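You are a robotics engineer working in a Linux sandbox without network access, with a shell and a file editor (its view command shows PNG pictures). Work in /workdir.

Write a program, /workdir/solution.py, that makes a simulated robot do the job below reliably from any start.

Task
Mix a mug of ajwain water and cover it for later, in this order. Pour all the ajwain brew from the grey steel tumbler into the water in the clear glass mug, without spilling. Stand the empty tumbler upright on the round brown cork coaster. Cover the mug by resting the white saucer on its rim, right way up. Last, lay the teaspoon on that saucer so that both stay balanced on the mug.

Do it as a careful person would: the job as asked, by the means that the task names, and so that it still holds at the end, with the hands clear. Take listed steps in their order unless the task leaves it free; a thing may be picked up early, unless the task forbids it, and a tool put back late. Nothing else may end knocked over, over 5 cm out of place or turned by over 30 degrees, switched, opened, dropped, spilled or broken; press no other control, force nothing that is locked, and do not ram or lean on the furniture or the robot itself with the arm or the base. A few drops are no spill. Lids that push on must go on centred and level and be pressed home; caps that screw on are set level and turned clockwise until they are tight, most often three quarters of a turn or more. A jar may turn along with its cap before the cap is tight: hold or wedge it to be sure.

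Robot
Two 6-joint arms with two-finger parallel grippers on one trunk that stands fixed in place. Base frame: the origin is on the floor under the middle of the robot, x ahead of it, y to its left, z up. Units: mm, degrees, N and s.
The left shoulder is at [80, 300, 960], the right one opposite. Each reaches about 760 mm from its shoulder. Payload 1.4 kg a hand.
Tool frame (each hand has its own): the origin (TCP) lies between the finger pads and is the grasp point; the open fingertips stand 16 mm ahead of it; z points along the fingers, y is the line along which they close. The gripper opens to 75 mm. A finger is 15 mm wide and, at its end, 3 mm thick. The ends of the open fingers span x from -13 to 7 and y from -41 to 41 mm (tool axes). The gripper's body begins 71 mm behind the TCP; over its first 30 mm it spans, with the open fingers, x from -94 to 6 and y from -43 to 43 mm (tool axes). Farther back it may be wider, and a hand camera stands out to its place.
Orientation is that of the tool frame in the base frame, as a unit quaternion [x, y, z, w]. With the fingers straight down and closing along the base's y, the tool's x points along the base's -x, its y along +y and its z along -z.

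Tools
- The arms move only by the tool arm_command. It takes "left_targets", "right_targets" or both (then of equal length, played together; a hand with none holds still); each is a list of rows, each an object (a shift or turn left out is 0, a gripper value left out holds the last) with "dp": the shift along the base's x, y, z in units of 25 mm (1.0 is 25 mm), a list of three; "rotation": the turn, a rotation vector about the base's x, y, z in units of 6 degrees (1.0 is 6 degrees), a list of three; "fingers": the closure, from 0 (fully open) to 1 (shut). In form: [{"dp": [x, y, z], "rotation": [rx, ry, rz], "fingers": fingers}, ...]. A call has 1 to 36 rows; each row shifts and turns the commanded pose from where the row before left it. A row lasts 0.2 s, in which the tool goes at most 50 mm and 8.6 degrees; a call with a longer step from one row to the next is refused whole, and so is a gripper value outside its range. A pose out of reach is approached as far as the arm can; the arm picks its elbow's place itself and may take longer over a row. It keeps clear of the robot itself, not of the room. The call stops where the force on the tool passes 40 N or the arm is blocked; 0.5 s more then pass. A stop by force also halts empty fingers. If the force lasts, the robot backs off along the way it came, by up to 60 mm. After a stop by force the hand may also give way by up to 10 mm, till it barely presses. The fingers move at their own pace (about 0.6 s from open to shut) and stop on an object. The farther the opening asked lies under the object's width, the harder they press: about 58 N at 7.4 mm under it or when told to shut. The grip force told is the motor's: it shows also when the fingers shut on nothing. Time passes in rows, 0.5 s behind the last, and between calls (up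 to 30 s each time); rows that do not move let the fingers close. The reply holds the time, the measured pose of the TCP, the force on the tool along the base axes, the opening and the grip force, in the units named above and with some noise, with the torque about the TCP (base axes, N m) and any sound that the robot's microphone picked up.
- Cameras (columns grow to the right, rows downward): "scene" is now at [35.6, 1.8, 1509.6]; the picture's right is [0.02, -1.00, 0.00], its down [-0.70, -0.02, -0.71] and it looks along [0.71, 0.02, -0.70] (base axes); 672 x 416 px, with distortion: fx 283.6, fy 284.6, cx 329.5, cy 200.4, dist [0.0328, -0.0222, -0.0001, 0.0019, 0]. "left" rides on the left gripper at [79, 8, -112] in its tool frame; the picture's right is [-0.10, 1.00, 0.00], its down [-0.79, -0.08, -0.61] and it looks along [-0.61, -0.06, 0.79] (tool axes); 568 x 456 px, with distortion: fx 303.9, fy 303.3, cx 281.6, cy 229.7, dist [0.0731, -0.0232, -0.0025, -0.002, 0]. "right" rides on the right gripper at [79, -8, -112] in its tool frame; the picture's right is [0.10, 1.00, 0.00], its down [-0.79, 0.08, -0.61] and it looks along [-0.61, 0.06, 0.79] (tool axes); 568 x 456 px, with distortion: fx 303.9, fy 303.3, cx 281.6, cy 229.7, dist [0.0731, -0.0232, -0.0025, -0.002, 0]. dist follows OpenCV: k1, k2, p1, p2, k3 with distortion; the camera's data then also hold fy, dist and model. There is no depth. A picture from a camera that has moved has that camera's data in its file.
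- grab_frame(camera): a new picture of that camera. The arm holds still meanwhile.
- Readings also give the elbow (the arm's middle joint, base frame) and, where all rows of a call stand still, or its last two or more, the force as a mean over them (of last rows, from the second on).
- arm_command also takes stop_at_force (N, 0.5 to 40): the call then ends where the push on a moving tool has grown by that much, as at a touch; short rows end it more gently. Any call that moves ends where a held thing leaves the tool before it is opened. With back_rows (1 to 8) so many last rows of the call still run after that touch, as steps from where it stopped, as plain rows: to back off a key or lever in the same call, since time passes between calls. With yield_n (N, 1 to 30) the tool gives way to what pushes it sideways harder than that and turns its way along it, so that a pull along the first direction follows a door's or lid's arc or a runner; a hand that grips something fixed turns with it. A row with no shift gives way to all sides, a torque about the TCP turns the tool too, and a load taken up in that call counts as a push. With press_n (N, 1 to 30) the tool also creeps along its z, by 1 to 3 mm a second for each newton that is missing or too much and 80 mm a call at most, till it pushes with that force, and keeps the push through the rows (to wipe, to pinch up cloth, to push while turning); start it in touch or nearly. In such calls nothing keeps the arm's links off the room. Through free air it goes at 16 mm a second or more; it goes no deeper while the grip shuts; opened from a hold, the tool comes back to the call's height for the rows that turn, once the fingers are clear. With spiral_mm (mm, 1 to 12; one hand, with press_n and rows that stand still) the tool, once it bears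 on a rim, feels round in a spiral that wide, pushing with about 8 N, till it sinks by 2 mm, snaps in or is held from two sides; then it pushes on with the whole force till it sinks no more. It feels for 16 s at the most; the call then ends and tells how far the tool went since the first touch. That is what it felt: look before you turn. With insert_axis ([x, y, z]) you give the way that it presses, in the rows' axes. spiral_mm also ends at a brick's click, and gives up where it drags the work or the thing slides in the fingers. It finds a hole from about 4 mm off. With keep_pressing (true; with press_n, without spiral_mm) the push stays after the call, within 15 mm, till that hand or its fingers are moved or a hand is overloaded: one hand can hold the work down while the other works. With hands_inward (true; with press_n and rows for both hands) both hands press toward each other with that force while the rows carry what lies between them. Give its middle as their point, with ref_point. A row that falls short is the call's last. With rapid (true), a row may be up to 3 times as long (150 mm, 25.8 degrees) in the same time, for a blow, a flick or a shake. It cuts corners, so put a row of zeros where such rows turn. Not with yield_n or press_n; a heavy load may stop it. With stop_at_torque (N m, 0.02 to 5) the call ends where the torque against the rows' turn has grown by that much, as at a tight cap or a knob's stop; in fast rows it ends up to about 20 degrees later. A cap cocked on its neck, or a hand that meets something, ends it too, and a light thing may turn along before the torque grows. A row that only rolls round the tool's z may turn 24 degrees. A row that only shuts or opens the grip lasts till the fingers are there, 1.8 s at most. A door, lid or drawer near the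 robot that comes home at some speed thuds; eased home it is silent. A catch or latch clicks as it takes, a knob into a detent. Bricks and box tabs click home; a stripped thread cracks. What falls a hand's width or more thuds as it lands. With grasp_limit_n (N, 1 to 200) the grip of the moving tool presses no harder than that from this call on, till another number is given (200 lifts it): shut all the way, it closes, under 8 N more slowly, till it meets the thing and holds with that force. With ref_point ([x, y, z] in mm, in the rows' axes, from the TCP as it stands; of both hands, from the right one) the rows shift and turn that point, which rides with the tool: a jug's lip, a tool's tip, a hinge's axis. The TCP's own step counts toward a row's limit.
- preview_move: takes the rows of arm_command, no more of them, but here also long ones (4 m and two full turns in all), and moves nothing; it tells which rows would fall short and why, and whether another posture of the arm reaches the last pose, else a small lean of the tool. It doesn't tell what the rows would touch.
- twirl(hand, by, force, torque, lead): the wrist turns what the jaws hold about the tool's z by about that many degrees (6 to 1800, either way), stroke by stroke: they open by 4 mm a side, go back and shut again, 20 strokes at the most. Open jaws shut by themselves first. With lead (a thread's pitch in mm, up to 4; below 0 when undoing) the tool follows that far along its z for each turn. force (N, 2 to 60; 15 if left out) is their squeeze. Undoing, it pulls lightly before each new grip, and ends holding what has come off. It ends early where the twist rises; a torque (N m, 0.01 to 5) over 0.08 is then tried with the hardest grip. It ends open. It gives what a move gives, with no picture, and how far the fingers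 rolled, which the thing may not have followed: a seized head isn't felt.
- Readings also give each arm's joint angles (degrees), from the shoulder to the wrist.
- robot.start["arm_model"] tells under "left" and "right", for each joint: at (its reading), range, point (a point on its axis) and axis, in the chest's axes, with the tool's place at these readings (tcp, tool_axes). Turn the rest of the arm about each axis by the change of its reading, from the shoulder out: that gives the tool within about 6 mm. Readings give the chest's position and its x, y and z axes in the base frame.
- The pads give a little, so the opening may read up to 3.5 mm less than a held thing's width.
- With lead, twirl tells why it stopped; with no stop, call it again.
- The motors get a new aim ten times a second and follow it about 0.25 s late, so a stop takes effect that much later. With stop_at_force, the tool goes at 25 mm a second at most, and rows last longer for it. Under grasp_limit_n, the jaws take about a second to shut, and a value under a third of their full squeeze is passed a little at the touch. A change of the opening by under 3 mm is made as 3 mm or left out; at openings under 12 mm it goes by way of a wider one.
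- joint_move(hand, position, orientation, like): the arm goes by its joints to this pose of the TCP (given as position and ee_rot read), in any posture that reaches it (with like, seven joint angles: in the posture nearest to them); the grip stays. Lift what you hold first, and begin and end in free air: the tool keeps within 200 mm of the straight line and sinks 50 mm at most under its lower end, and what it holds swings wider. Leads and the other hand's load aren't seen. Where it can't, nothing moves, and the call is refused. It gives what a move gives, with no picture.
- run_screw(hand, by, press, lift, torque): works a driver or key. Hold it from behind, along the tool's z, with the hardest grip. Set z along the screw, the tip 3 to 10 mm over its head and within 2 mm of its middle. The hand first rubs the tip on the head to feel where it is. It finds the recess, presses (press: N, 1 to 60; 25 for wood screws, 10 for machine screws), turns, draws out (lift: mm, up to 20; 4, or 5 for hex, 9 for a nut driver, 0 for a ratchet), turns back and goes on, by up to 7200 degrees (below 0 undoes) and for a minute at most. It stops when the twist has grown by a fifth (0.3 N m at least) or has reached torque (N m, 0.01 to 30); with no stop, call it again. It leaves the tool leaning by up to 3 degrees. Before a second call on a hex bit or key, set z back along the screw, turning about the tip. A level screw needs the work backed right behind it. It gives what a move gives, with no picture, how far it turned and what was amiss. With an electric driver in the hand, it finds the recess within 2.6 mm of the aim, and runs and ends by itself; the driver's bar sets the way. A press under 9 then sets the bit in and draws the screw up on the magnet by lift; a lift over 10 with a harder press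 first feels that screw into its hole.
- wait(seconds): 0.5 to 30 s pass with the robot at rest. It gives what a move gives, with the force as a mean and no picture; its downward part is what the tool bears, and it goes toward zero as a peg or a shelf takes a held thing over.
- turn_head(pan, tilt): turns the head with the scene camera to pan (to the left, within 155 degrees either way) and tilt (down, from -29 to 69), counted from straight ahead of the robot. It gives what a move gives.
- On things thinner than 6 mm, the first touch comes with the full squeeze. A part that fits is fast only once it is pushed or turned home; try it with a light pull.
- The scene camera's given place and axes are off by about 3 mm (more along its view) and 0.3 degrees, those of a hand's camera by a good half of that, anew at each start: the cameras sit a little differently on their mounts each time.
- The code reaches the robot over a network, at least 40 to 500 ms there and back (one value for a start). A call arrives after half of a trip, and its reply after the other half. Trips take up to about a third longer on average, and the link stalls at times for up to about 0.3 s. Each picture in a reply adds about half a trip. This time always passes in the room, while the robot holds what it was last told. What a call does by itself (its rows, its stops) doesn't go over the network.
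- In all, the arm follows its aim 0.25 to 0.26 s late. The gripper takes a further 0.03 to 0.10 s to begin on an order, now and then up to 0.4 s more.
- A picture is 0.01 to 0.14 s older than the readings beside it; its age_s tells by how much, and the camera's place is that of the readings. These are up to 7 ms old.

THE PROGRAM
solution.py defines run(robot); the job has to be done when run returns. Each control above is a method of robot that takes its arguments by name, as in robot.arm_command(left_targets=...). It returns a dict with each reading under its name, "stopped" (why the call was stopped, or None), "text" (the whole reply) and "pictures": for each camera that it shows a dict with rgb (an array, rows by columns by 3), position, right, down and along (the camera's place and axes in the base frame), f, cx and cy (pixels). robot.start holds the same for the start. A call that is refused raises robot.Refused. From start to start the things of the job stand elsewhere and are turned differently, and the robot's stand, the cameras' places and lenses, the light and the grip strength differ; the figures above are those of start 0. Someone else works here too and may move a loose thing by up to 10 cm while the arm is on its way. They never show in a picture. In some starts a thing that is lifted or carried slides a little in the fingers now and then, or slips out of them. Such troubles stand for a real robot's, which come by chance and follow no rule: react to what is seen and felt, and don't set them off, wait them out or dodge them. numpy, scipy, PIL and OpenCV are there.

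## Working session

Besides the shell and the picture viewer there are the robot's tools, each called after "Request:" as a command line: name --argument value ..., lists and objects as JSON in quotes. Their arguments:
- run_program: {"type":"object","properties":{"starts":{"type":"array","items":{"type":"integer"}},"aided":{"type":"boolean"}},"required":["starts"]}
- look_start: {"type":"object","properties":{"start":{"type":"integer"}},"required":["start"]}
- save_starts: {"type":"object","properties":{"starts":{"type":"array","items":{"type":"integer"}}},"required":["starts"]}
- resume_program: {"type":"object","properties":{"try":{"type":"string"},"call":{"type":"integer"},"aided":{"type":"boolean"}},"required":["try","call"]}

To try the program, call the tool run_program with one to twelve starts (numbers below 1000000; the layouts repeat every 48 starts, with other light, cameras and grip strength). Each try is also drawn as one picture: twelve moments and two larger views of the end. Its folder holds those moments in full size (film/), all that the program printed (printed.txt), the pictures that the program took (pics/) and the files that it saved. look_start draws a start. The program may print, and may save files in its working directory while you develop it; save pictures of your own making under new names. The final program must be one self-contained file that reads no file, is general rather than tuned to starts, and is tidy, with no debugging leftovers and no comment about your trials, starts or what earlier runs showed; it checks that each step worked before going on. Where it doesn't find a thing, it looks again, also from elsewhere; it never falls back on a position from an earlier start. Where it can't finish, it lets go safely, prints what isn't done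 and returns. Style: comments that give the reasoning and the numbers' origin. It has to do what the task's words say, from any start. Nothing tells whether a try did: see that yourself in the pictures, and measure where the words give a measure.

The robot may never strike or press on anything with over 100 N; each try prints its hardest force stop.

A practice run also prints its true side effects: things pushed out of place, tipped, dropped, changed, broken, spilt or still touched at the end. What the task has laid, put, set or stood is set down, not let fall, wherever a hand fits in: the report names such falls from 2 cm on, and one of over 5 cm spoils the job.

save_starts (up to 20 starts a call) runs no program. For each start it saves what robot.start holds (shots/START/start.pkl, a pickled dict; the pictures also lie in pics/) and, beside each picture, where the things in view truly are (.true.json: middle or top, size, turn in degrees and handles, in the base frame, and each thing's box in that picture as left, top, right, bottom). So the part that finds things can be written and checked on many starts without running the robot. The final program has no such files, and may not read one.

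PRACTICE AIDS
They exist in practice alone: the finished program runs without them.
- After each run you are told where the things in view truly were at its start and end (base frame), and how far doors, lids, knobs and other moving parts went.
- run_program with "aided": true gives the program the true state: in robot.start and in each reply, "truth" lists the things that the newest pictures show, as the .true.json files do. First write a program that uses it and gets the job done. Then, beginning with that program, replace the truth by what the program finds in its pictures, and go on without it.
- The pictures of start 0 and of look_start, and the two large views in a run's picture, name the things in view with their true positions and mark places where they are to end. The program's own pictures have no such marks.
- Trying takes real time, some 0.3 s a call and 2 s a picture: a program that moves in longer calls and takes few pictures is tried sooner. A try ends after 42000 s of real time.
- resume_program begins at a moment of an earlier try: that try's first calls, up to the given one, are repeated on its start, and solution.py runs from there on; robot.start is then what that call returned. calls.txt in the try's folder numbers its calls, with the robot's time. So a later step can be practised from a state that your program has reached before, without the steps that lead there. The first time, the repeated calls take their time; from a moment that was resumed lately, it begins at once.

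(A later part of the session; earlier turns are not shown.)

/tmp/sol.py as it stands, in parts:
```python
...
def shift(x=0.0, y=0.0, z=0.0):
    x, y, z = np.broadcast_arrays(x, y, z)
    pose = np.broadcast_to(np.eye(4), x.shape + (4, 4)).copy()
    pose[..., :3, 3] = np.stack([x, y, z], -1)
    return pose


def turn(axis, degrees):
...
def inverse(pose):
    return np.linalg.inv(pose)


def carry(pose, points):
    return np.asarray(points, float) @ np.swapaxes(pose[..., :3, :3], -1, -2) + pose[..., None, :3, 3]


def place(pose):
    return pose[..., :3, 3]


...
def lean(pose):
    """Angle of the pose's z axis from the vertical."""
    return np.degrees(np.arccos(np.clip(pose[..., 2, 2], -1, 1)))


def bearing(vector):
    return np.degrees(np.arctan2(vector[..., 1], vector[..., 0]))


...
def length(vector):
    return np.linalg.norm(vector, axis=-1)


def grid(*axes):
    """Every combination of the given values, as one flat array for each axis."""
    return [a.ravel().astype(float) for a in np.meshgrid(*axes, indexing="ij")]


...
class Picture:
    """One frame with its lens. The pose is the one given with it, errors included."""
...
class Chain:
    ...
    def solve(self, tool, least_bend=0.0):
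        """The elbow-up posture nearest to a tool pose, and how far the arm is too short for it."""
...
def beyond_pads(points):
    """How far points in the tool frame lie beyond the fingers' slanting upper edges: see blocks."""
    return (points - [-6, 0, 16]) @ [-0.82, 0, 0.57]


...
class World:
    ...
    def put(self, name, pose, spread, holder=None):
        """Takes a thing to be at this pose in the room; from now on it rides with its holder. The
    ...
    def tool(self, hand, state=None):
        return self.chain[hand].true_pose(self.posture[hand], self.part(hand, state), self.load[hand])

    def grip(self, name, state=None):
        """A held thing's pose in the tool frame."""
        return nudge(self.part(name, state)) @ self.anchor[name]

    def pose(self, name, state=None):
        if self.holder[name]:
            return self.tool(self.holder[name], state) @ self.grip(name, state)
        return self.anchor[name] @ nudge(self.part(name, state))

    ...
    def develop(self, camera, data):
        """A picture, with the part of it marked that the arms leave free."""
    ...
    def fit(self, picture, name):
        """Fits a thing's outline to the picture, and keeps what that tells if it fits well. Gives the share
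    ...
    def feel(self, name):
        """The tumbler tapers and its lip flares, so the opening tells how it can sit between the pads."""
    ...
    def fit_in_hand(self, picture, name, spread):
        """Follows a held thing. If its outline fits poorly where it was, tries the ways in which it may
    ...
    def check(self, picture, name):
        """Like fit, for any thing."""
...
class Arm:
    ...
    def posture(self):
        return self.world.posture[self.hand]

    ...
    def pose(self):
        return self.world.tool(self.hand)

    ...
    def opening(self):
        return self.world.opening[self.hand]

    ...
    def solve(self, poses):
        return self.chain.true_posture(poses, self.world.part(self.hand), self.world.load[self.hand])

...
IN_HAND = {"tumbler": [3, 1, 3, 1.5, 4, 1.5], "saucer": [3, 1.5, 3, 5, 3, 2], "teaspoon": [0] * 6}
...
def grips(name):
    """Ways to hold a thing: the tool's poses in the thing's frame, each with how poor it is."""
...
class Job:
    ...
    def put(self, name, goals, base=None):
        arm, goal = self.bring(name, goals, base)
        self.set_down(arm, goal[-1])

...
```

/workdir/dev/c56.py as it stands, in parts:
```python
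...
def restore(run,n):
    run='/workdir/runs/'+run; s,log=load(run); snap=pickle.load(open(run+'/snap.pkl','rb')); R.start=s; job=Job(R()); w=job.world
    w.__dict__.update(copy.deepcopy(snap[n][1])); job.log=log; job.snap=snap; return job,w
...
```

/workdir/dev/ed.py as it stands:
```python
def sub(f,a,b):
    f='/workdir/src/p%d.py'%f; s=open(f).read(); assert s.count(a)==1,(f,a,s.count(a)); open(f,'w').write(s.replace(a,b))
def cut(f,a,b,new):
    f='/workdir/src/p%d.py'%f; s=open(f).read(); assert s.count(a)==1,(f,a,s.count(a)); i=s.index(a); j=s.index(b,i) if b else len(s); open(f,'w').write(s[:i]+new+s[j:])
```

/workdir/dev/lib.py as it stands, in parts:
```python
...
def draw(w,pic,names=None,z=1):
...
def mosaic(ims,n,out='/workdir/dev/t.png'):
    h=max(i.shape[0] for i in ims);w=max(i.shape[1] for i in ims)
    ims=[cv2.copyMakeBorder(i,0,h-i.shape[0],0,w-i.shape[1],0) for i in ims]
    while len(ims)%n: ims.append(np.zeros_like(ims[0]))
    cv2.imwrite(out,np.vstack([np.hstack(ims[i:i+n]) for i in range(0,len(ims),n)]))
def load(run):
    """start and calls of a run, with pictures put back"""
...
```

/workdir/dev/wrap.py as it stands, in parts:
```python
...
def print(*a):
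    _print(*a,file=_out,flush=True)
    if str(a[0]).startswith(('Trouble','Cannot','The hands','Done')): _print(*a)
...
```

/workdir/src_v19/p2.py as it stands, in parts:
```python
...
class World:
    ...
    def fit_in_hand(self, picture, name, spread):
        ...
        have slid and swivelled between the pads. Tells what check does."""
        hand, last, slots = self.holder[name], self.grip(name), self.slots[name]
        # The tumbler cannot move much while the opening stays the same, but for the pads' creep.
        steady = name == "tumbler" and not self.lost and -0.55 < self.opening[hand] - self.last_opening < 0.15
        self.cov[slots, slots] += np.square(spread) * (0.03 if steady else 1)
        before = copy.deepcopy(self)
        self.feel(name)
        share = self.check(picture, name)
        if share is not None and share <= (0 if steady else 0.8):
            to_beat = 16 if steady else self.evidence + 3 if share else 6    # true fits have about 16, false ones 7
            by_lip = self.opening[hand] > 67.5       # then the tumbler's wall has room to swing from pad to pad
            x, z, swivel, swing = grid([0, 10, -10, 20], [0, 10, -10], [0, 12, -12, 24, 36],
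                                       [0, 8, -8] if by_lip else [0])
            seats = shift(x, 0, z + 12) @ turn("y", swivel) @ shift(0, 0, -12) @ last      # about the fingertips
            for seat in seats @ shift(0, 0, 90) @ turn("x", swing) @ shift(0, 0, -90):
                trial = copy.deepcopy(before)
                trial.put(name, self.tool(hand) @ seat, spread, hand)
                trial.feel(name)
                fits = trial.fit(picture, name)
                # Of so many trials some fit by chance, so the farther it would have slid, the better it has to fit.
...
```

```bash
cd /workdir; cp final_v19.py solution.py; d=$(ls -d runs/*_start413 | tail -1); echo $d; sed -n '/PICK tumbler/,/PICK saucer/p' $d/dev.txt | cut -c1-170; cat dev/c88.py dev/c56.py
```

```text
runs/064_start413
PICK tumbler left 0
     #32 scene sau+ coa+ tum+ mug+ tea+
     #33 left  coa+ tum+ mug+
     #35 scene sau+ coa+ mug+ tea+  find-tum?
     #36 left  coa+ tum+ mug+
  91 #37 line    l err [-0.3 -0.3 -2.7  0.   0.5 -0.1] w 75.1 | est [448.9 231.8 956.4] 0 | 
  93 #38 settle  l err [ 1.  -0.8  1.2 -0.1 -0.3 -0. ] w 75.1 | est [448.9 231.8 956.4] 0 | 
  95 #39 jaws0   l  w 61.8 | est [448.9 231.8 956.4] 0 | 
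  96 #40 jaws75  l  w 74.8 | est [448.9 231.8 956.4] 0 | 
  97 #41 settle  l err [ 0.2 -0.3 -1.9  0.1  0.1 -0. ] w 74.8 | est [448.9 231.8 956.4] 0 | 
 100 #42 jaws0   l  w 63.5 | est [448.9 231.8 956.4] 0 | 
 103 #43 line    l err [ 0.8 -0.   1.2 -0.  -0.3 -0. ] w 64.8 | est [452.6 231.5 984.9] 0 | 
     #44 grip  tum w64.8 [15. -1. 10.  1. 18.  0.] d2 h54 p10 lean 18
fetch tumbler 2.439033170324749 0 False
     #46 grip  tum w63.7 [-4.  0. -4. -0.  8. -0.] d6 h51 p3 lean 8
     #47 scene sau+ coa+ tum+ mug+ tea+
     #48 left  sau+ tum+ mug+ d[-1.6  0.5 -3.7 -0.3 -4.3 -0.5]
 120 #49 line    l err [-0.3 -0.3 -1.8  0.2  0.3  0.1] w 63.7 | est [ 357.2  -83.4 1017.7] 0 | 
water nan nan
     #52 left  tum+0.74 mug- find-mug? d[-1.6  0.5 -3.6 -0.3 -4.4 -0.6]
     #53 grip  tum w63.7 [ 0. -0.  0.  0. -0. -0.] d5 h52 p3 lean 45
     #55 grip  tum w63.7 [ 2.  0.  2. -0. -1. -0.] d4 h54 p4 lean 60
     #57 grip  tum w63.5 [ 0.  0.  0. -0. -1. -0.] d3 h54 p4 lean 83
     #59 grip  tum w63.2 [-0.  0. -0. -0. -1. -0.] d4 h53 p5 lean 106
     #65 grip  tum w62.6 [-5.  0. -1. -0.  4.  1.] d5 h50 p1 lean 4
water nan nan
fetch tumbler 62.4 0 False
fetch tumbler 62.4 0.0 False
     #68 grip  tum w62.6 [ 0.  0.  0. -0. -0.  0.] d4 h50 p1 lean 12
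     #69 scene sau+ coa+ mug+ tea+
     #70 left  tum+  find-coa? d[ 7.6  0.6  0.7 -0.4 -7.8  1.2]
 218 #71 line    l err [ 0.4  0.1  0.2 -0.  -0.2  0.2] w 62.6 | est [ 600.1   76.1 1018.3] 12 | 
SET tumbler [639.5  59.4 933.4] lean 12 pitch 13
 221 #72 line    l err [-0.5  0.8  2.3 -0.1 -0.3  0.2] w 62.6 | est [647.4  56.7 997.5] 10 | 
 221 #72 settle  l err [-0.5  0.8  2.3 -0.1 -0.3  0.2] w 62.6 | est [647.4  56.7 997.5] 10 | 
 228 #76 jaws75  l  w 74.8 | est [640.6  59.5 962.5] 0 | 
 231 #77 line    l err [-0.7  0.7 -5.3 -0.   0.2  0.1] w 74.8 | est [640.6  59.5 962.5] 0 | 
 233 #78 line    l err [-0.3  0.3 -0.8 -0.1  0.2  0.1] w 74.8 | est [640.6  59.5 962.5] 0 | 
     #81 scene sau+ coa+ tum+ mug+ tea+
     #82 scene sau+ coa+ tum+ mug+ tea+
fetch saucer 2.3335084911263344 0.6312067196760239 False
PICK saucer right 0
from c56 import *
import sys
# wide search of the seat, with roll
run,n=sys.argv[1].split(':'); n=int(n); run=os.path.basename(sorted(glob.glob('/workdir/runs/*_start'+run))[-1])
job,w=restore(run,n); cam,sn=job.snap[n]; pic=w.develop(cam,job.log[n-1][2]['pictures'][cam]); last=w.grip('tumbler')
def seat(w):
    g=inverse(w.grip('tumbler')); tip=carry(g,[[0,0,16]])[0]; d=g[:2,2]/length(g[:2,2]); return 'd%.0f h%.0f p%.0f roll%.0f y%.0f'%(tip[:2]@d,tip[2],lean(g)-90,np.degrees(np.arcsin(g[2,1])),place(w.grip('tumbler')@shift(0,0,93))[1])
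res=[]; t=time.time()
X=grid([0,10,-10,20,30],[0,10,-10],[0,12,-12,24,36],[0,-10,10])
for x,z,sw,ro in zip(*X):
    s=shift(x,0,z+12)@turn('y',float(sw))@shift(0,0,-12)@last
    s=s@shift(0,0,90)@inverse(shift(0,0,0))
    top=place(s); s=s@shift(0,0,-90)
    ax=shift(*top)@turn('y',-28.)@turn('z',float(ro))@turn('y',28.)@shift(*-top)
    tr=copy.deepcopy(w); tr.put('tumbler',w.tool(cam)@ax@s,IN_HAND['tumbler'],cam); tr.feel('tumbler'); f=tr.fit(pic,'tumbler')
    if f: res.append((tr.evidence,f,(x,z,sw,ro),seat(tr),step_of(tr.grip('tumbler')@inverse(last)).round(),tr))
print(time.time()-t,len(X[0]),seat(w))
res.sort(key=lambda r:-r[0])
for r in res[:14]: print('%.1f %.2f'%r[:2],*r[2:5])
if res:
    w=res[0][5]; im=np.clip(255*(pic.rgb[...,::-1]/255)**.6,0,255).astype(np.uint8); z=2; im=cv2.resize(im,None,fx=z,fy=z,interpolation=cv2.INTER_CUBIC)
    for p in w.project(pic,'tumbler','tumbler side',w.state)[1]: cv2.circle(im,tuple(int(round((a+.5)*z-.5)) for a in p),1,(0,255,0),-1)
    cv2.imwrite('t.png',im[::-1,::-1])
from lib import *
class R:
    class Refused(Exception): pass
    def joint_move(self,**k): raise self.Refused()
def restore(run,n):
    run='/workdir/runs/'+run; s,log=load(run); snap=pickle.load(open(run+'/snap.pkl','rb')); R.start=s; job=Job(R()); w=job.world
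    w.__dict__.update(copy.deepcopy(snap[n][1])); job.log=log; job.snap=snap; return job,w
if __name__=='__main__':
    job,w=restore('042_start40',93); w.edge=383; arm=job.arms['left']; t=time.time()
    c,_,g=job.plan_held(arm,job.aside('tumbler')); print(c,g is not None and (place(g[-1]),lean(g[-1]),lean(job.tool_for(arm,g[-1]))-90),time.time()-t)
    job,w=restore('042_start24',146); w.edge=480
    for n in (146,148,150,152,154,157,163,165):
        w.__dict__.update(copy.deepcopy(job.snap[n][1])); cam=job.snap[n][0]; pic=w.develop(cam,job.log[n-1][2]['pictures'][cam])
        r=w.find(pic,'tumbler',True); P=w.pose('tumbler'); print(n,cam,r,place(P@shift(0,0,46.5)),lean(P),w.offset('tumbler','coaster'))
        if r:
            P=at(P)@turn('z',bearing(-w.offset('tumbler','coaster')))
            class Stop(Exception): pass
            def ps(ways,cost,t,f=Job.plan_stroke):
                a,i=f(job,ways,cost,t); print('   push',a.hand,i is not None and (place(inverse(P)@ways[i,1]@shift(0,0,16)),lean(ways[i,1])-90)); return a,None
            job.plan_stroke=ps; job.push_tumbler()
```

```bash
cd /workdir/dev; cat > c96.py <<'E'
from c56 import *
job,w0=restore('064_start413',53)
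def seat(w):
    g=inverse(w.grip('tumbler')); tip=carry(g,[[0,0,16]])[0]; d=g[:2,2]/length(g[:2,2]); return 'd%.0f h%.0f p%.0f roll%.0f'%(tip[:2]@d,tip[2],lean(g)-90,np.degrees(np.arcsin(g[2,1])))
ims=[]
for n in ('051','054','056','060','064','067','071','074','082'):
    w=copy.deepcopy(w0); d=json.load(open(f'../runs/063_start413/pics/{n}_left.json')); d['rgb']=cv2.imread(f'../runs/063_start413/pics/{n}_left.png')[...,::-1]
    w.posture['left']=w.chain['left'].solve(Picture('left',d).pose@inverse(w.seat['left']))[0]; w.opening['left']=63
    pic=w.develop('left',d); last=inverse(list(grips('tumbler'))[0][0]); res=[]
    for x,z,sw in zip(*grid([0,10,20,30],[0,10,-10],[0,12,24,36])):
        s=shift(x,0,z+12)@turn('y',float(sw))@shift(0,0,-12)@last
        tr=copy.deepcopy(w); tr.put('tumbler',w.tool('left')@s,IN_HAND['tumbler'],'left'); tr.feel('tumbler'); f=tr.fit(pic,'tumbler')
        if f: res.append((tr.evidence,f,tr))
    res.sort(key=lambda r:-r[0]); print(n,' | '.join('%.0f %s'%(r[0],seat(r[2])) for r in res[:4]))
    if res:
        t=res[0][2]; P=t.pose('tumbler'); lip=t.grip('tumbler')@turn('z',bearing(-P[2,:2]))@shift(37,0,93)
        print('     lean %.0f lip-mug'%lean(P),place(t.tool('left')@lip)-[535,-73,1000],'beyond %.0f'%beyond_pads(place(lip)),'tool pitch %.0f'%(lean(t.tool('left'))-90))
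        ims.append(draw(t,pic,['tumbler'])[::-1,::-1])
mosaic([cv2.resize(np.ascontiguousarray(i),(460,370)) for i in ims],3)
E
python c96.py; cd ..; cat > solution.py <<'E'
def run(robot):
    robot.grab_frame(camera="scene")
    r = robot.grab_frame(camera="left")
    print(r['left_grip_width'], [{k: v for k, v in t.items() if k != 'box'} for t in r['truth'] if t['name'] in ('steel tumbler', 'glass mug')])
E
```

```text
051 16 d8 h29 p28 roll-1 | 15 d10 h27 p29 roll-0 | 15 d11 h28 p29 roll-0 | 14 d4 h30 p27 roll-0
     lean 0 lip-mug [-96.99 269.43  36.98] beyond 13 tool pitch 28
054 18 d11 h56 p-0 roll-2 | 18 d11 h57 p-0 roll-2 | 17 d8 h57 p3 roll-2 | 16 d10 h57 p3 roll-2
     lean 28 lip-mug [-138.26  -46.42   -2.13] beyond 40 tool pitch 28
056 23 d10 h56 p3 roll-1 | 22 d11 h56 p-0 roll-2 | 21 d11 h57 p-0 roll-2 | 20 d9 h56 p3 roll-2
     lean 16 lip-mug [-153.26  -24.95   25.02] beyond 41 tool pitch 19
060 21 d11 h56 p-0 roll-2 | 20 d9 h56 p3 roll-1 | 19 d8 h57 p3 roll-1 | 18 d10 h57 p3 roll-1
     lean 18 lip-mug [-151.71  -22.16   27.67] beyond 40 tool pitch 18
064 12 d11 h57 p0 roll-2 | 8 d3 h50 p9 roll1
     lean 57 lip-mug [-21.85 -31.67  23.34] beyond 35 tool pitch 42
067 10 d11 h57 p2 roll-1 | 8 d16 h51 p9 roll-0 | 8 d16 h51 p10 roll-1
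     lean 72 lip-mug [-13.42 -26.22  12.56] beyond 34 tool pitch 45
071 12 d11 h57 p1 roll-1 | 8 d7 h52 p8 roll-3 | 8 d8 h51 p10 roll-3 | 8 d6 h53 p8 roll1
     lean 83 lip-mug [-18.03  -3.66  22.29] beyond 33 tool pitch 42
074 9 d2 h56 p14 roll2 | 8 d16 h54 p14 roll1 | 8 d27 h42 p21 roll0 | 6 d23 h49 p21 roll0
     lean 100 lip-mug [-14.34  -3.08  19.79] beyond 37 tool pitch 39
082 24 d8 h56 p-1 roll-1 | 21 d9 h57 p1 roll-0 | 20 d9 h56 p1 roll-1 | 20 d7 h57 p1 roll-0
     lean 4 lip-mug [-165.18  -22.82   40.96] beyond 41 tool pitch 2
```

Request:
resume_program --try "063_start413" --call 53 --aided true

```text
start 413: the program crashed; ended at 135 s after 2 calls; force stops 0; side effects: steel tumbler tipped; steel tumbler is still touched; picture: runs/065_start413/film.png
truly, at the start (base frame, mm): steel tumbler middle [459.0, 232.0, 957.0], turned -39.0 degrees; glass mug middle [531.0, -87.0, 955.0], turned -106.0 degrees; coaster middle [650.0, 59.0, 913.0], turned -169.0 degrees; saucer middle [613.0, -296.0, 920.0], turned 64.0 degrees; rim of the glass mug top [535.0, -73.0, 1000.0], turned 62.0 degrees; teaspoon middle [372.0, -217.0, 918.0], turned -100.0 degrees; kitchen scale tare button middle [628.0, 409.0, 929.0], slid to -0.0 (shut 0.0, open 2.0)
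truly, at the end (base frame, mm): steel tumbler middle [478.0, -129.0, 1032.0], turned -61.0 degrees; glass mug middle [531.0, -87.0, 955.0], turned -106.0 degrees; coaster middle [650.0, 59.0, 913.0], turned -169.0 degrees; saucer middle [613.0, -296.0, 920.0], turned 64.0 degrees; teaspoon middle [372.0, -217.0, 918.0], turned -100.0 degrees; kettle switch middle [843.0, 2.0, 948.0], turned to 0.0 degrees (shut 0.0, open 14.0); grinder dial middle [802.0, 181.0, 982.0], turned to 0.0 degrees (shut 0.0, open 144.0)
truly, parts that move: kitchen scale tare button slides from 0 (shut) to 2 (open) mm: -0 at the start, -0 to -0 on the way, -0 at the end; grinder dial turns from 0 (shut) to 144 (open) degrees: 0 at the start, 0 to 0 on the way, 0 at the end; kettle switch turns from 0 (shut) to 14 (open) degrees: 0 at the start, 0 to 0 on the way, 0 at the end; kettle lid turns from 0 (shut) to 82 (open) degrees: -0 at the start, -0 to -0 on the way, -0 at the end; top drawer slides from 0 (shut) to 475 (open) mm: 0 at the start, 0 to 0 on the way, 0 at the end
Traceback (most recent call last):
  File "solution.py", line 4, in run
    print(r['left_grip_width'], [{k: v for k, v in t.items() if k != 'box'} for t in r['truth'] if t['name'] in ('steel tumbler', 'glass mug')])
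          ~^^^^^^^^^^^^^^^^^^^
KeyError: 'left_grip_width'
```

```bash
cd /workdir; cp solution.py dev/probe.py; cp final_v19.py solution.py
```

```text
(no output)
```

View /workdir/dev/t.png

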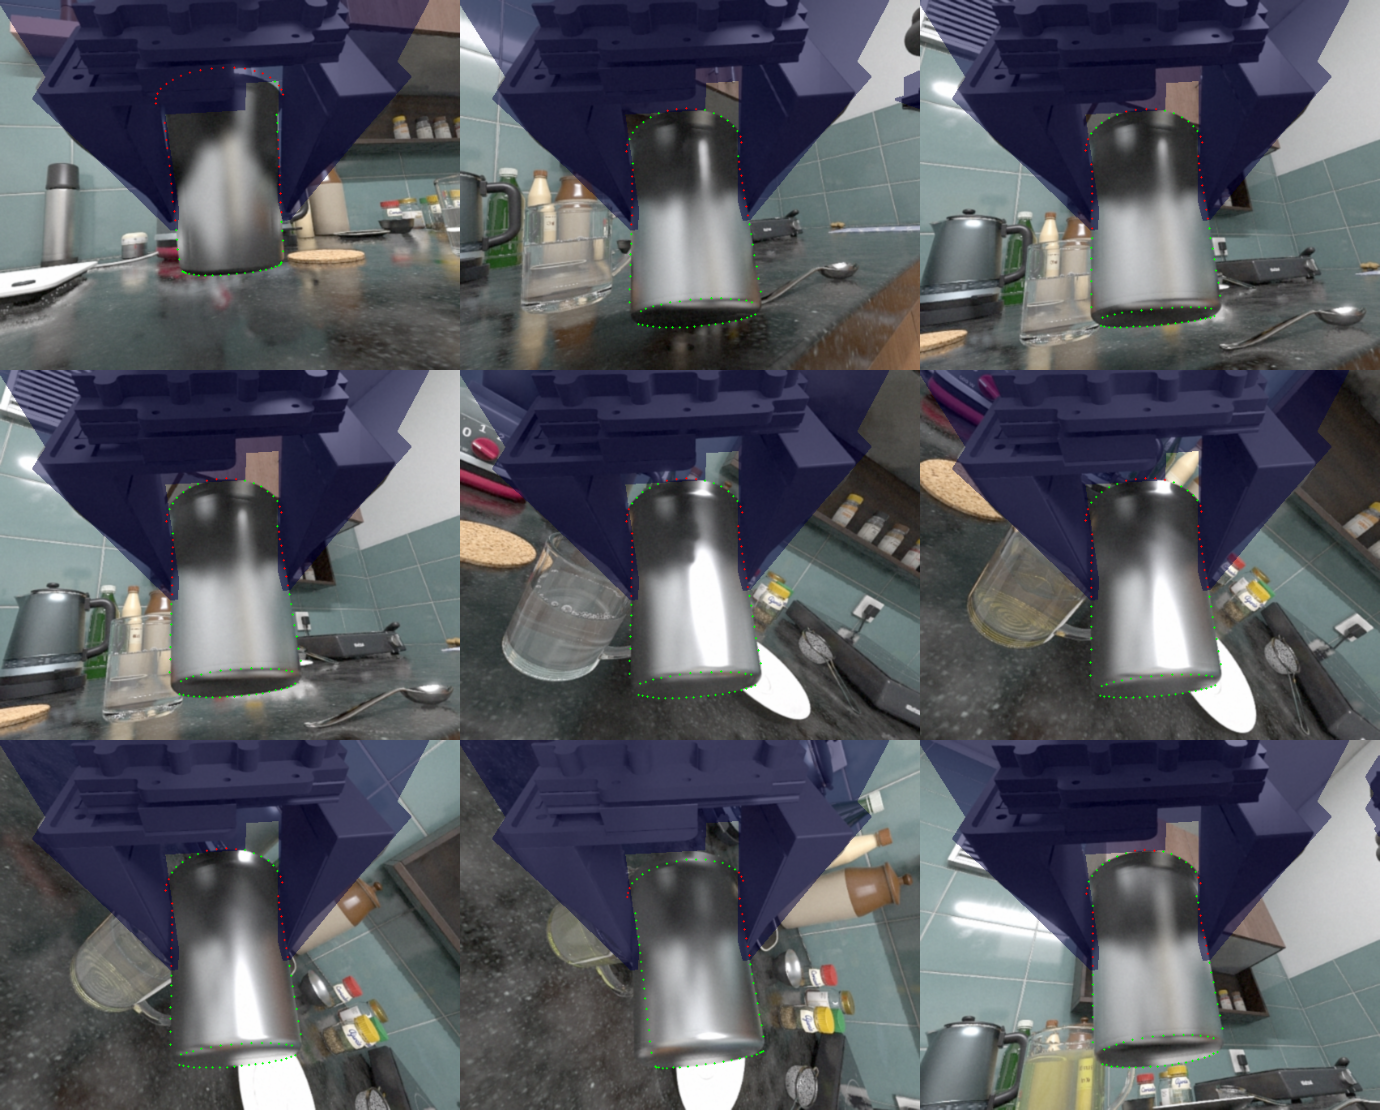

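```bash
cd /workdir/dev; cat > c97.py <<'E'
from c56 import *
job,w0=restore('064_start413',44)
def seat(w):
    g=inverse(w.grip('tumbler')); tip=carry(g,[[0,0,16]])[0]; d=g[:2,2]/length(g[:2,2]); return 'd%.0f h%.0f p%.0f'%(tip[:2]@d,tip[2],lean(g)-90)
P={}
for n in ('051','054','056','058','060','063','064','067'):
    d=json.load(open(f'../runs/063_start413/pics/{n}_left.json')); d['rgb']=cv2.imread(f'../runs/063_start413/pics/{n}_left.png')[...,::-1]; P[n]=d
for o0,o1 in ((64.5,62.5),(64.5,63.5),(64,64),(64,65),(65,66.5),(65,61.5)):
    w=copy.deepcopy(w0); out=[]
    for n,d in P.items():
        w.posture['left']=w.chain['left'].solve(Picture('left',d).pose@inverse(w.seat['left']))[0]; w.opening['left']=o0 if n=='051' else o1
        if n=='051': w.last_opening=o0; w.put('tumbler',w.tool('left')@inverse(list(grips('tumbler'))[0][0]),IN_HAND['tumbler'],'left')
        pic=w.develop('left',d)
        sh=w.check(pic,'tumbler') if n in ('058','063') else w.fit_in_hand(pic,'tumbler',IN_HAND['tumbler'])
        out.append('%s:%s %.2f/%.0f'%(n,seat(w),sh or 0,w.evidence))
    print(o0,o1,' | '.join(out),flush=True)
E
python c97.py; cat c80.py c84.py
```

```text
64.5 62.5 051:d9 h29 p28 1.00/16 | 054:d5 h50 p10 0.72/16 | 056:d5 h50 p9 0.73/10 | 058:d5 h50 p9 0.76/12 | 060:d5 h50 p9 0.78/13 | 063:d5 h50 p9 0.00/13 | 064:d5 h50 p9 0.00/13 | 067:d11 h58 p1 0.79/13
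64.5 63.5 051:d9 h29 p28 1.00/16 | 054:d5 h50 p10 0.72/16 | 056:d5 h50 p10 0.70/10 | 058:d5 h50 p10 0.68/9 | 060:d5 h50 p10 0.66/8 | 063:d5 h50 p10 0.00/8 | 064:d5 h50 p10 0.00/8 | 067:d12 h58 p3 0.70/8
64 64 051:d9 h29 p28 0.97/16 | 054:d9 h29 p28 0.00/16 | 056:d10 h56 p-0 0.83/16 | 058:d10 h56 p-0 0.81/20 | 060:d10 h56 p-0 0.81/20 | 063:d10 h56 p0 0.78/18 | 064:d10 h56 p1 0.75/16 | 067:d10 h56 p1 0.78/18
64 65 051:d9 h29 p28 0.97/16 | 054:d4 h50 p13 0.69/16 | 056:d13 h57 p3 0.84/16 | 058:d12 h57 p3 0.85/21 | 060:d12 h57 p3 0.84/21 | 063:d12 h57 p3 0.00/21 | 064:d12 h57 p3 0.66/10 | 067:d12 h57 p3 0.71/13
65 66.5 051:d9 h29 p28 0.97/18 | 054:d22 h50 p19 0.74/18 | 056:d22 h50 p18 0.74/9 | 058:d23 h50 p18 0.66/6 | 060:d23 h51 p18 0.71/8 | 063:d23 h51 p18 0.00/8 | 064:d23 h51 p18 0.00/8 | 067:d11 h57 p3 0.73/8
65 61.5 051:d9 h29 p28 0.97/18 | 054:d12 h56 p-0 0.84/18 | 056:d12 h56 p-0 0.84/19 | 058:d11 h56 p-0 0.86/20 | 060:d11 h56 p-0 0.88/21 | 063:d11 h56 p0 0.77/15 | 064:d11 h56 p1 0.74/13 | 067:d11 h56 p1 0.77/15
from c56 import *
import sys
ims=[]
for a in sys.argv[1:]:
    run,n=a.split(':'); n=int(n); run=os.path.basename(sorted(glob.glob('/workdir/runs/*_start'+run))[-1])
    job,w=restore(run,n); cam,sn=job.snap[n]; pic=w.develop(cam,job.log[n-1][2]['pictures'][cam])
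    nx=job.snap[min([k for k in job.snap if k>n] or [n])][1]
    if nx['holder']==sn['holder']: w.state,w.anchor=copy.deepcopy((nx['state'],nx['anchor']))
    im=np.clip(255*(pic.rgb[...,::-1]/255)**.6,0,255).astype(np.uint8); z=1.6
    im=cv2.resize(im,None,fx=z,fy=z,interpolation=cv2.INTER_CUBIC)
    fr=cv2.resize(pic.free,None,fx=z,fy=z,interpolation=cv2.INTER_NEAREST).astype(np.uint8)
    cv2.drawContours(im,cv2.findContours(fr,cv2.RETR_LIST,cv2.CHAIN_APPROX_NONE)[0],-1,(255,80,0),1)
    pts,px,_,_=w.project(pic,'tumbler','tumbler side',w.state)
    for p in px: cv2.circle(im,tuple(int(round((a+.5)*z-.5)) for a in p),1,(0,255,0),-1)
    im=im[110:660,250:680].copy(); cv2.putText(im,a,(5,18),0,.55,(0,255,255),1); ims.append(im)
    print(a,'eye',place(inverse(w.pose('tumbler'))@w.eye(pic)).round())
mosaic(ims,5)
"""replays the holding periods of the tumbler with the present code; prints seat and share at each check"""
from c56 import *
import sys,re
def seat(w):
    g=inverse(w.grip('tumbler')); tip=carry(g,[[0,0,16]])[0]; d=g[:2,2]/length(g[:2,2]); return 'd%.0f h%.0f p%.0f'%(tip[:2]@d,tip[2],lean(g)-90)
for run in sorted(sum([glob.glob('/workdir/runs/'+a+'*') for a in sys.argv[1:]],[])):
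    txt=open(run+'/dev.txt').read(); old={int(m[1]):m[2] for m in re.finditer(r'#(\d+) grip  tum .*? (d-?\d+ h-?\d+ p-?\d+)',txt)}
    if not old: continue
    job,w=restore(os.path.basename(run),min(old)); prev=None; line=''
    for n in sorted(job.snap):
        cam,sn=job.snap[n]; h=sn['holder'].get('tumbler')
        if not h: prev=None; continue
        if prev!=h:
            w.__dict__.update(copy.deepcopy(sn)); line+='\n  '
            w.lost=False; w.last_opening=[r for k,_,r in job.log[:n-2] if isinstance(r,dict) and h+'_grip_width' in r][-1][h+'_grip_width']
        else: w.__dict__.update(copy.deepcopy({k:sn[k] for k in ('posture','opening','load')}))
        prev=h; pic=w.develop(cam,job.log[n-1][2]['pictures'][cam])
        if n in old:
            t=time.time(); r=w.fit_in_hand(pic,'tumbler',IN_HAND['tumbler']); t=time.time()-t
            a,b=[np.array(re.findall(r'-?\d+',s),float) for s in (seat(w),old[n])]
            line+=' #%d %s%s %s%s |'%(n,'LOST' if not r else '%.0f'%(100*r),'*' if t>.5 else '',seat(w),' (was %s)'%old[n] if abs(a-b).max()>4 else '')
            for k in DRUMS:
                if k!='tumbler': w.check(pic,k)
        else:
            for k in DRUMS: w.check(pic,k)
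    print(run[-12:],line,flush=True)
```

```bash
cd /workdir/dev; cat > e98.py <<'E'
from ed import *
sub(2,'''        if share is not None and share <= (0 if steady else 0.8):
            to_beat = 16 if steady else self.evidence + 3 if share else 6    # true fits have about 16, false ones 7
''','''        if share is not None and share <= 0.8:
            # True fits have an evidence of about 16, false ones 7. Only a true one counts against a steady opening.
            to_beat = max(15 if steady else 6, self.evidence + 3 if share else 0)
''')
sub(2,'''grid([0, 10, -10, 20], [0, 10, -10], [0, 12, -12, 24, 36],''','''grid([0, 10, -10, 20, 30], [0, 10, -10], [0, 12, -12, 24, 36],''')
E
python e98.py; ls -d ../runs/05[0-4]_* | wc -l; for i in 050 051 052 053 054; do ls -d ../runs/${i}_* | wc -l; done; (timeout 420 python c84.py 053 052 > r84a.txt 2>&1 &); python c97.py; timeout 300 python c84.py 064 058 051 > r84b.txt 2>&1
```

```text
38
1
12
12
12
1
64.5 62.5 051:d9 h29 p28 1.00/16 | 054:d11 h57 p3 0.81/16 | 056:d10 h57 p2 0.81/18 | 058:d10 h57 p3 0.86/21 | 060:d10 h57 p3 0.84/20 | 063:d10 h57 p3 0.66/9 | 064:d10 h57 p3 0.66/9 | 067:d10 h57 p1 0.83/12
64.5 63.5 051:d9 h29 p28 1.00/16 | 054:d11 h57 p3 0.80/16 | 056:d10 h57 p3 0.87/22 | 058:d10 h57 p3 0.89/24 | 060:d10 h57 p3 0.85/21 | 063:d10 h57 p3 0.68/11 | 064:d11 h57 p1 0.75/11 | 067:d11 h57 p1 0.80/18
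64 64 051:d9 h29 p28 0.97/16 | 054:d9 h29 p28 0.00/16 | 056:d10 h56 p-0 0.83/16 | 058:d10 h56 p-0 0.81/20 | 060:d10 h56 p-0 0.81/20 | 063:d10 h56 p0 0.78/18 | 064:d10 h56 p1 0.75/16 | 067:d10 h56 p1 0.78/18
64 65 051:d9 h29 p28 0.97/16 | 054:d12 h57 p-0 0.80/16 | 056:d11 h57 p-0 0.83/20 | 058:d11 h57 p-0 0.79/18 | 060:d11 h57 p-0 0.81/20 | 063:d11 h57 p0 0.78/18 | 064:d11 h57 p1 0.75/16 | 067:d11 h57 p1 0.75/16
65 66.5 051:d9 h29 p28 0.97/18 | 054:d11 h57 p3 0.72/18 | 056:d11 h57 p3 0.79/19 | 058:d11 h57 p3 0.85/24 | 060:d11 h57 p3 0.79/19 | 063:d11 h57 p3 0.70/13 | 064:d11 h57 p3 0.65/10 | 067:d11 h57 p1 0.73/12
65 61.5 051:d9 h29 p28 0.97/18 | 054:d12 h56 p-0 0.84/18 | 056:d12 h56 p-0 0.84/19 | 058:d11 h56 p-0 0.86/20 | 060:d11 h56 p-0 0.88/21 | 063:d11 h56 p0 0.77/15 | 064:d11 h56 p1 0.74/13 | 067:d11 h56 p1 0.77/15
```

```bash
cd /workdir/dev; sleep 30; grep -c start r84a.txt r84b.txt; cat r84a.txt r84b.txt | grep -B1 -E "was|Error" | cut -c1-420; pgrep -f c84.py
```

```text
r84a.txt:6
r84b.txt:6
052_start315 
   #41 89 d7 h31 p28 | #43 85 d7 h31 p29 | #50 77* d9 h31 p28 | #52 71* d9 h31 p28 | #54 76* d9 h32 p28 | #56 71* d9 h32 p28 | #62 87 d8 h32 p28 | #65 84* d3 h31 p32 (was d8 h32 p29) |
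052_start316 
   #47 81 d8 h30 p27 | #49 76* d10 h30 p28 | #56 85* d8 h29 p33 (was d10 h31 p28) | #58 LOST* d8 h29 p33 (was d10 h31 p28) | #60 86 d7 h31 p28 | #62 84* d6 h31 p28 | #68 80* d8 h32 p27 | #72 92 d9 h31 p27 |
--
051_start292 
   #44 80* d7 h30 p28 | #46 74* d7 h30 p28 | #53 82* d5 h31 p31 | #55 80* d5 h31 p31 | #57 78* d4 h31 p28 (was d9 h30 p30) | #59 86 d4 h31 p29 (was d10 h29 p30) | #65 LOST* d5 h32 p29 (was d10 h30 p31) | #68 74* d5 h31 p30 (was d10 h29 p31) |
```

```bash
cd /workdir; ls; cmp solution.py final_v19.py && echo same; diff -r src src_v19; wc -l solution.py; cat dev/final.sh
```

```text
dev
final_v18.py
final_v19.py
pics
runs
shots
solution.py
src
src_v1
src_v10
src_v11
src_v12
src_v13
src_v14
src_v15
src_v16
src_v17
src_v18
src_v19
src_v2
src_v3
src_v4
src_v5
src_v6
src_v7
src_v8
src_v9
start0
same
diff -r src/p2.py src_v19/p2.py
361,363c361,362
<         if share is not None and share <= 0.8:
<             # True fits have an evidence of about 16, false ones 7. Only a true one counts against a steady opening.
<             to_beat = max(15 if steady else 6, self.evidence + 3 if share else 0)
---
>         if share is not None and share <= (0 if steady else 0.8):
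>             to_beat = 16 if steady else self.evidence + 3 if share else 6    # true fits have about 16, false ones 7
365c364
<             x, z, swivel, swing = grid([0, 10, -10, 20, 30], [0, 10, -10], [0, 12, -12, 24, 36],
---
>             x, z, swivel, swing = grid([0, 10, -10, 20], [0, 10, -10], [0, 12, -12, 24, 36],
1783 solution.py
cd /workdir; cat src/p1.py src/p2.py src/p3.py src/p4.py | grep -v '# DEV$' > solution.py; python -c "import ast;ast.parse(open('solution.py').read())"; awk 'length>120{print FILENAME": "FNR": "length}' solution.py; python -m pyflakes solution.py 2>/dev/null; wc -l solution.py
```

```bash
cd /workdir; sed -n 300,420p src/p2.py; cat dev/c97.py; cat dev/ed.py
```

```text
        trials = np.column_stack(grid(*[np.arange(-count, count + 1) * 3.5 / (count + 0.3) for count in counts]))
        spots = pixels[shows] + np.tensordot(trials @ ways, slopes[:, shows], 1)
        steps = picture.contrast(kind, spots - width * normals[shows], spots + width * normals[shows])
        state = self.state + trials[np.argmax(np.clip(steps, -0.3, 1).mean(1) - 0.004 * length(trials) ** 2)] @ ways

        # Then each point is drawn to the strongest edge across it, within a shrinking range.
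        for reach in np.maximum(2.5 * width * 0.65 ** np.arange(6), 2.0):
            points, pixels, normals, slopes = self.project(picture, name, kind, state)
            shows = self.visible(picture, name, carry(self.eye(picture) @ inverse(self.eye(picture, state))
                                                      @ self.pose(name, state), points))
            offsets = np.arange(-reach, reach + 0.1, 0.25)
            spots = pixels[:, None] + normals[:, None] * offsets[:, None]
            steps = picture.contrast(kind, spots - normals[:, None], spots + normals[:, None])
            steps *= sample(picture.free, spots)     # the edge of a finger is not the thing's
            best = steps.argmax(1)
            miss = offsets[best]
            found = shows & (steps.max(1) > 0.2) & (best > 0) & (best < len(offsets) - 1)
            weights = found / (1 + (2 * miss / reach) ** 4)
            rows = (slopes * normals).sum(-1).T
            pull = self.cov @ rows.T * weights
            damping = np.eye(len(state)) + pull @ rows
            miss_before = miss + rows @ (state - self.state)
            state = self.state + np.linalg.solve(damping, pull @ miss_before)
        if shows.mean() < least:
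            return None
        moved = rows @ (state - self.state)
        surprise = (weights * moved) @ (miss_before - moved)     # the correction in spreads, squared
        share = (found & (np.abs(miss) < 1.3)).sum() / shows.sum()
        if share < (0.8 if length(swings) > 25 else 0.65) or surprise > 40:      # a wide search also finds look-alikes
            return 0
        self.state, self.cov = state, np.linalg.solve(damping, self.cov)
        self.evidence = (share - 0.5) * shows.sum()  # by chance, half of the points may find an edge
        return share

    def feel(self, name):
        """The tumbler tapers and its lip flares, so the opening tells how it can sit between the pads."""
        if name != "tumbler":
            return
        wall = np.vstack([arc(np.interp(z, *TUMBLER_WALL), z, count=72) for z in range(9, 94, 3)])
        state, slots = self.state, self.slots[name]
        for _ in range(4):
            points = carry(self.grip(name, state + 0.5 * np.vstack([0 * state, np.eye(len(state))[slots]])), wall)
            free = np.maximum(np.maximum(beyond_pads(points), points[..., 2] - 16), 0)
            widths = (points[..., 1] - free).max(1) + (-points[..., 1] - free).max(1)
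            slopes = (widths[1:] - widths[0]) / 0.5
            pull = self.cov[:, slots] @ slopes
            gain = pull / (slopes @ pull[slots] + 1.5 ** 2)      # the pads' give leaves about so much in doubt
            miss = self.opening[self.holder[name]] - widths[0]
            state = self.state + gain * (miss + slopes @ (state - self.state)[slots])
        self.state, self.cov = state, self.cov - np.outer(gain, pull)

    def fit_in_hand(self, picture, name, spread):
        """Follows a held thing. If its outline fits poorly where it was, tries the ways in which it may
        have slid and swivelled between the pads. Tells what check does."""
        hand, last, slots = self.holder[name], self.grip(name), self.slots[name]
        # The tumbler cannot move much while the opening stays the same, but for the pads' creep.
        steady = name == "tumbler" and not self.lost and -0.55 < self.opening[hand] - self.last_opening < 0.15
        self.cov[slots, slots] += np.square(spread) * (0.03 if steady else 1)
        before = copy.deepcopy(self)
        self.feel(name)
        share = self.check(picture, name)
        if share is not None and share <= 0.8:
            # True fits have an evidence of about 16, false ones 7. Only a true one counts against a steady opening.
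            to_beat = max(15 if steady else 6, self.evidence + 3 if share else 0)
            by_lip = self.opening[hand] > 67.5       # then the tumbler's wall has room to swing from pad to pad
            x, z, swivel, swing = grid([0, 10, -10, 20, 30], [0, 10, -10], [0, 12, -12, 24, 36],
                                       [0, 8, -8] if by_lip else [0])
            seats = shift(x, 0, z + 12) @ turn("y", swivel) @ shift(0, 0, -12) @ last      # about the fingertips
            for seat in seats @ shift(0, 0, 90) @ turn("x", swing) @ shift(0, 0, -90):
                trial = copy.deepcopy(before)
                trial.put(name, self.tool(hand) @ seat, spread, hand)
                trial.feel(name)
                fits = trial.fit(picture, name)
                # Of so many trials some fit by chance, so the farther it would have slid, the better it has to fit.
                merit = trial.evidence - 0.12 * length(step_of(trial.grip(name) @ inverse(last)))
                if fits and merit > to_beat:
                    self.state, self.cov, self.anchor = trial.state, trial.cov, trial.anchor
                    share, to_beat = fits, merit
        self.lost = share == 0
        if not self.lost:
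            self.last_opening = self.opening[hand]
        return share

    def match(self, picture, name, poses, probes, enough=1.0):
        """How well a thing would explain the picture at each of many poses, from -1 to 1. A full score
        needs this share of the probes to be in view."""
        seen = (inverse(self.eye(picture)) @ poses).astype(np.float32)
        free = picture.free.copy()
        for other in set(self.anchor) - {name, "teaspoon"}:      # what shows another thing says nothing of this
            under = place(self.pose(other))[2] + HEIGHT[other] < place(poses)[0, 2] + 10
            corners = carry(inverse(self.eye(picture)) @ self.pose(other), hull(other))
            if not under and corners[:, 2].min() > 5:
                cv2.fillConvexPoly(free, cv2.convexHull(picture.pixels(corners).astype(np.int32)), 0)
        score = share = 0
        for weight, channel, full, inner, *outers in probes:
            pixels = picture.pixels(np.stack([carry(seen, points) for points in (inner, *outers)]))
            values = sample(picture.channels[channel], pixels)
            usable = (sample(free, pixels) * picture.inside(pixels)).min(0)
            score += weight * (np.clip((values[0] - values[1:]).min(0) / full, -1, 1) * usable).mean(-1)
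            share += weight * usable.mean(-1)
        return score / np.maximum(share, enough)

    def spoon_near(self, picture, pose):
        """The best pose of the teaspoon near a given one, and its score."""
        for size in (1.0, 0.3):
            x, y, yaw = grid(*[np.linspace(-10, 10, 9) * size] * 3)
            poses = pose @ shift(x, y) @ turn("z", yaw)
            scores = self.match(picture, "teaspoon", poses, PROBES["teaspoon"], enough=0.65)
            good = np.maximum(scores - scores.max() + 0.04, 0)       # the peak is flat: take its middle
            pose = pose @ shift(*np.average([x, y], 1, good)) @ turn("z", np.average(yaw, 0, good))
        return pose, scores.max()

    def check(self, picture, name):
        """Like fit, for any thing."""
        if name != "teaspoon":
            return self.fit(picture, name)
        points = carry(self.pose(name), np.vstack([spoon_handle(4), spoon_bowl(28, 20)]))
        sight = place(self.eye(picture)) - place(self.pose(name))
        if (points[:, 2].mean() > COUNTER + 20 or self.holder[name] or sight[2] < 0.42 * length(sight)
                or self.visible(picture, name, points).mean() < 0.8):
            return None                              # it only stands out on the worktop, and seen from above
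from c56 import *
job,w0=restore('064_start413',44)
def seat(w):
    g=inverse(w.grip('tumbler')); tip=carry(g,[[0,0,16]])[0]; d=g[:2,2]/length(g[:2,2]); return 'd%.0f h%.0f p%.0f'%(tip[:2]@d,tip[2],lean(g)-90)
P={}
for n in ('051','054','056','058','060','063','064','067'):
    d=json.load(open(f'../runs/063_start413/pics/{n}_left.json')); d['rgb']=cv2.imread(f'../runs/063_start413/pics/{n}_left.png')[...,::-1]; P[n]=d
for o0,o1 in ((64.5,62.5),(64.5,63.5),(64,64),(64,65),(65,66.5),(65,61.5)):
    w=copy.deepcopy(w0); out=[]
    for n,d in P.items():
        w.posture['left']=w.chain['left'].solve(Picture('left',d).pose@inverse(w.seat['left']))[0]; w.opening['left']=o0 if n=='051' else o1
        if n=='051': w.last_opening=o0; w.put('tumbler',w.tool('left')@inverse(list(grips('tumbler'))[0][0]),IN_HAND['tumbler'],'left')
        pic=w.develop('left',d)
        sh=w.check(pic,'tumbler') if n in ('058','063') else w.fit_in_hand(pic,'tumbler',IN_HAND['tumbler'])
        out.append('%s:%s %.2f/%.0f'%(n,seat(w),sh or 0,w.evidence))
    print(o0,o1,' | '.join(out),flush=True)
def sub(f,a,b):
    f='/workdir/src/p%d.py'%f; s=open(f).read(); assert s.count(a)==1,(f,a,s.count(a)); open(f,'w').write(s.replace(a,b))
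def cut(f,a,b,new):
    f='/workdir/src/p%d.py'%f; s=open(f).read(); assert s.count(a)==1,(f,a,s.count(a)); i=s.index(a); j=s.index(b,i) if b else len(s); open(f,'w').write(s[:i]+new+s[j:])
```

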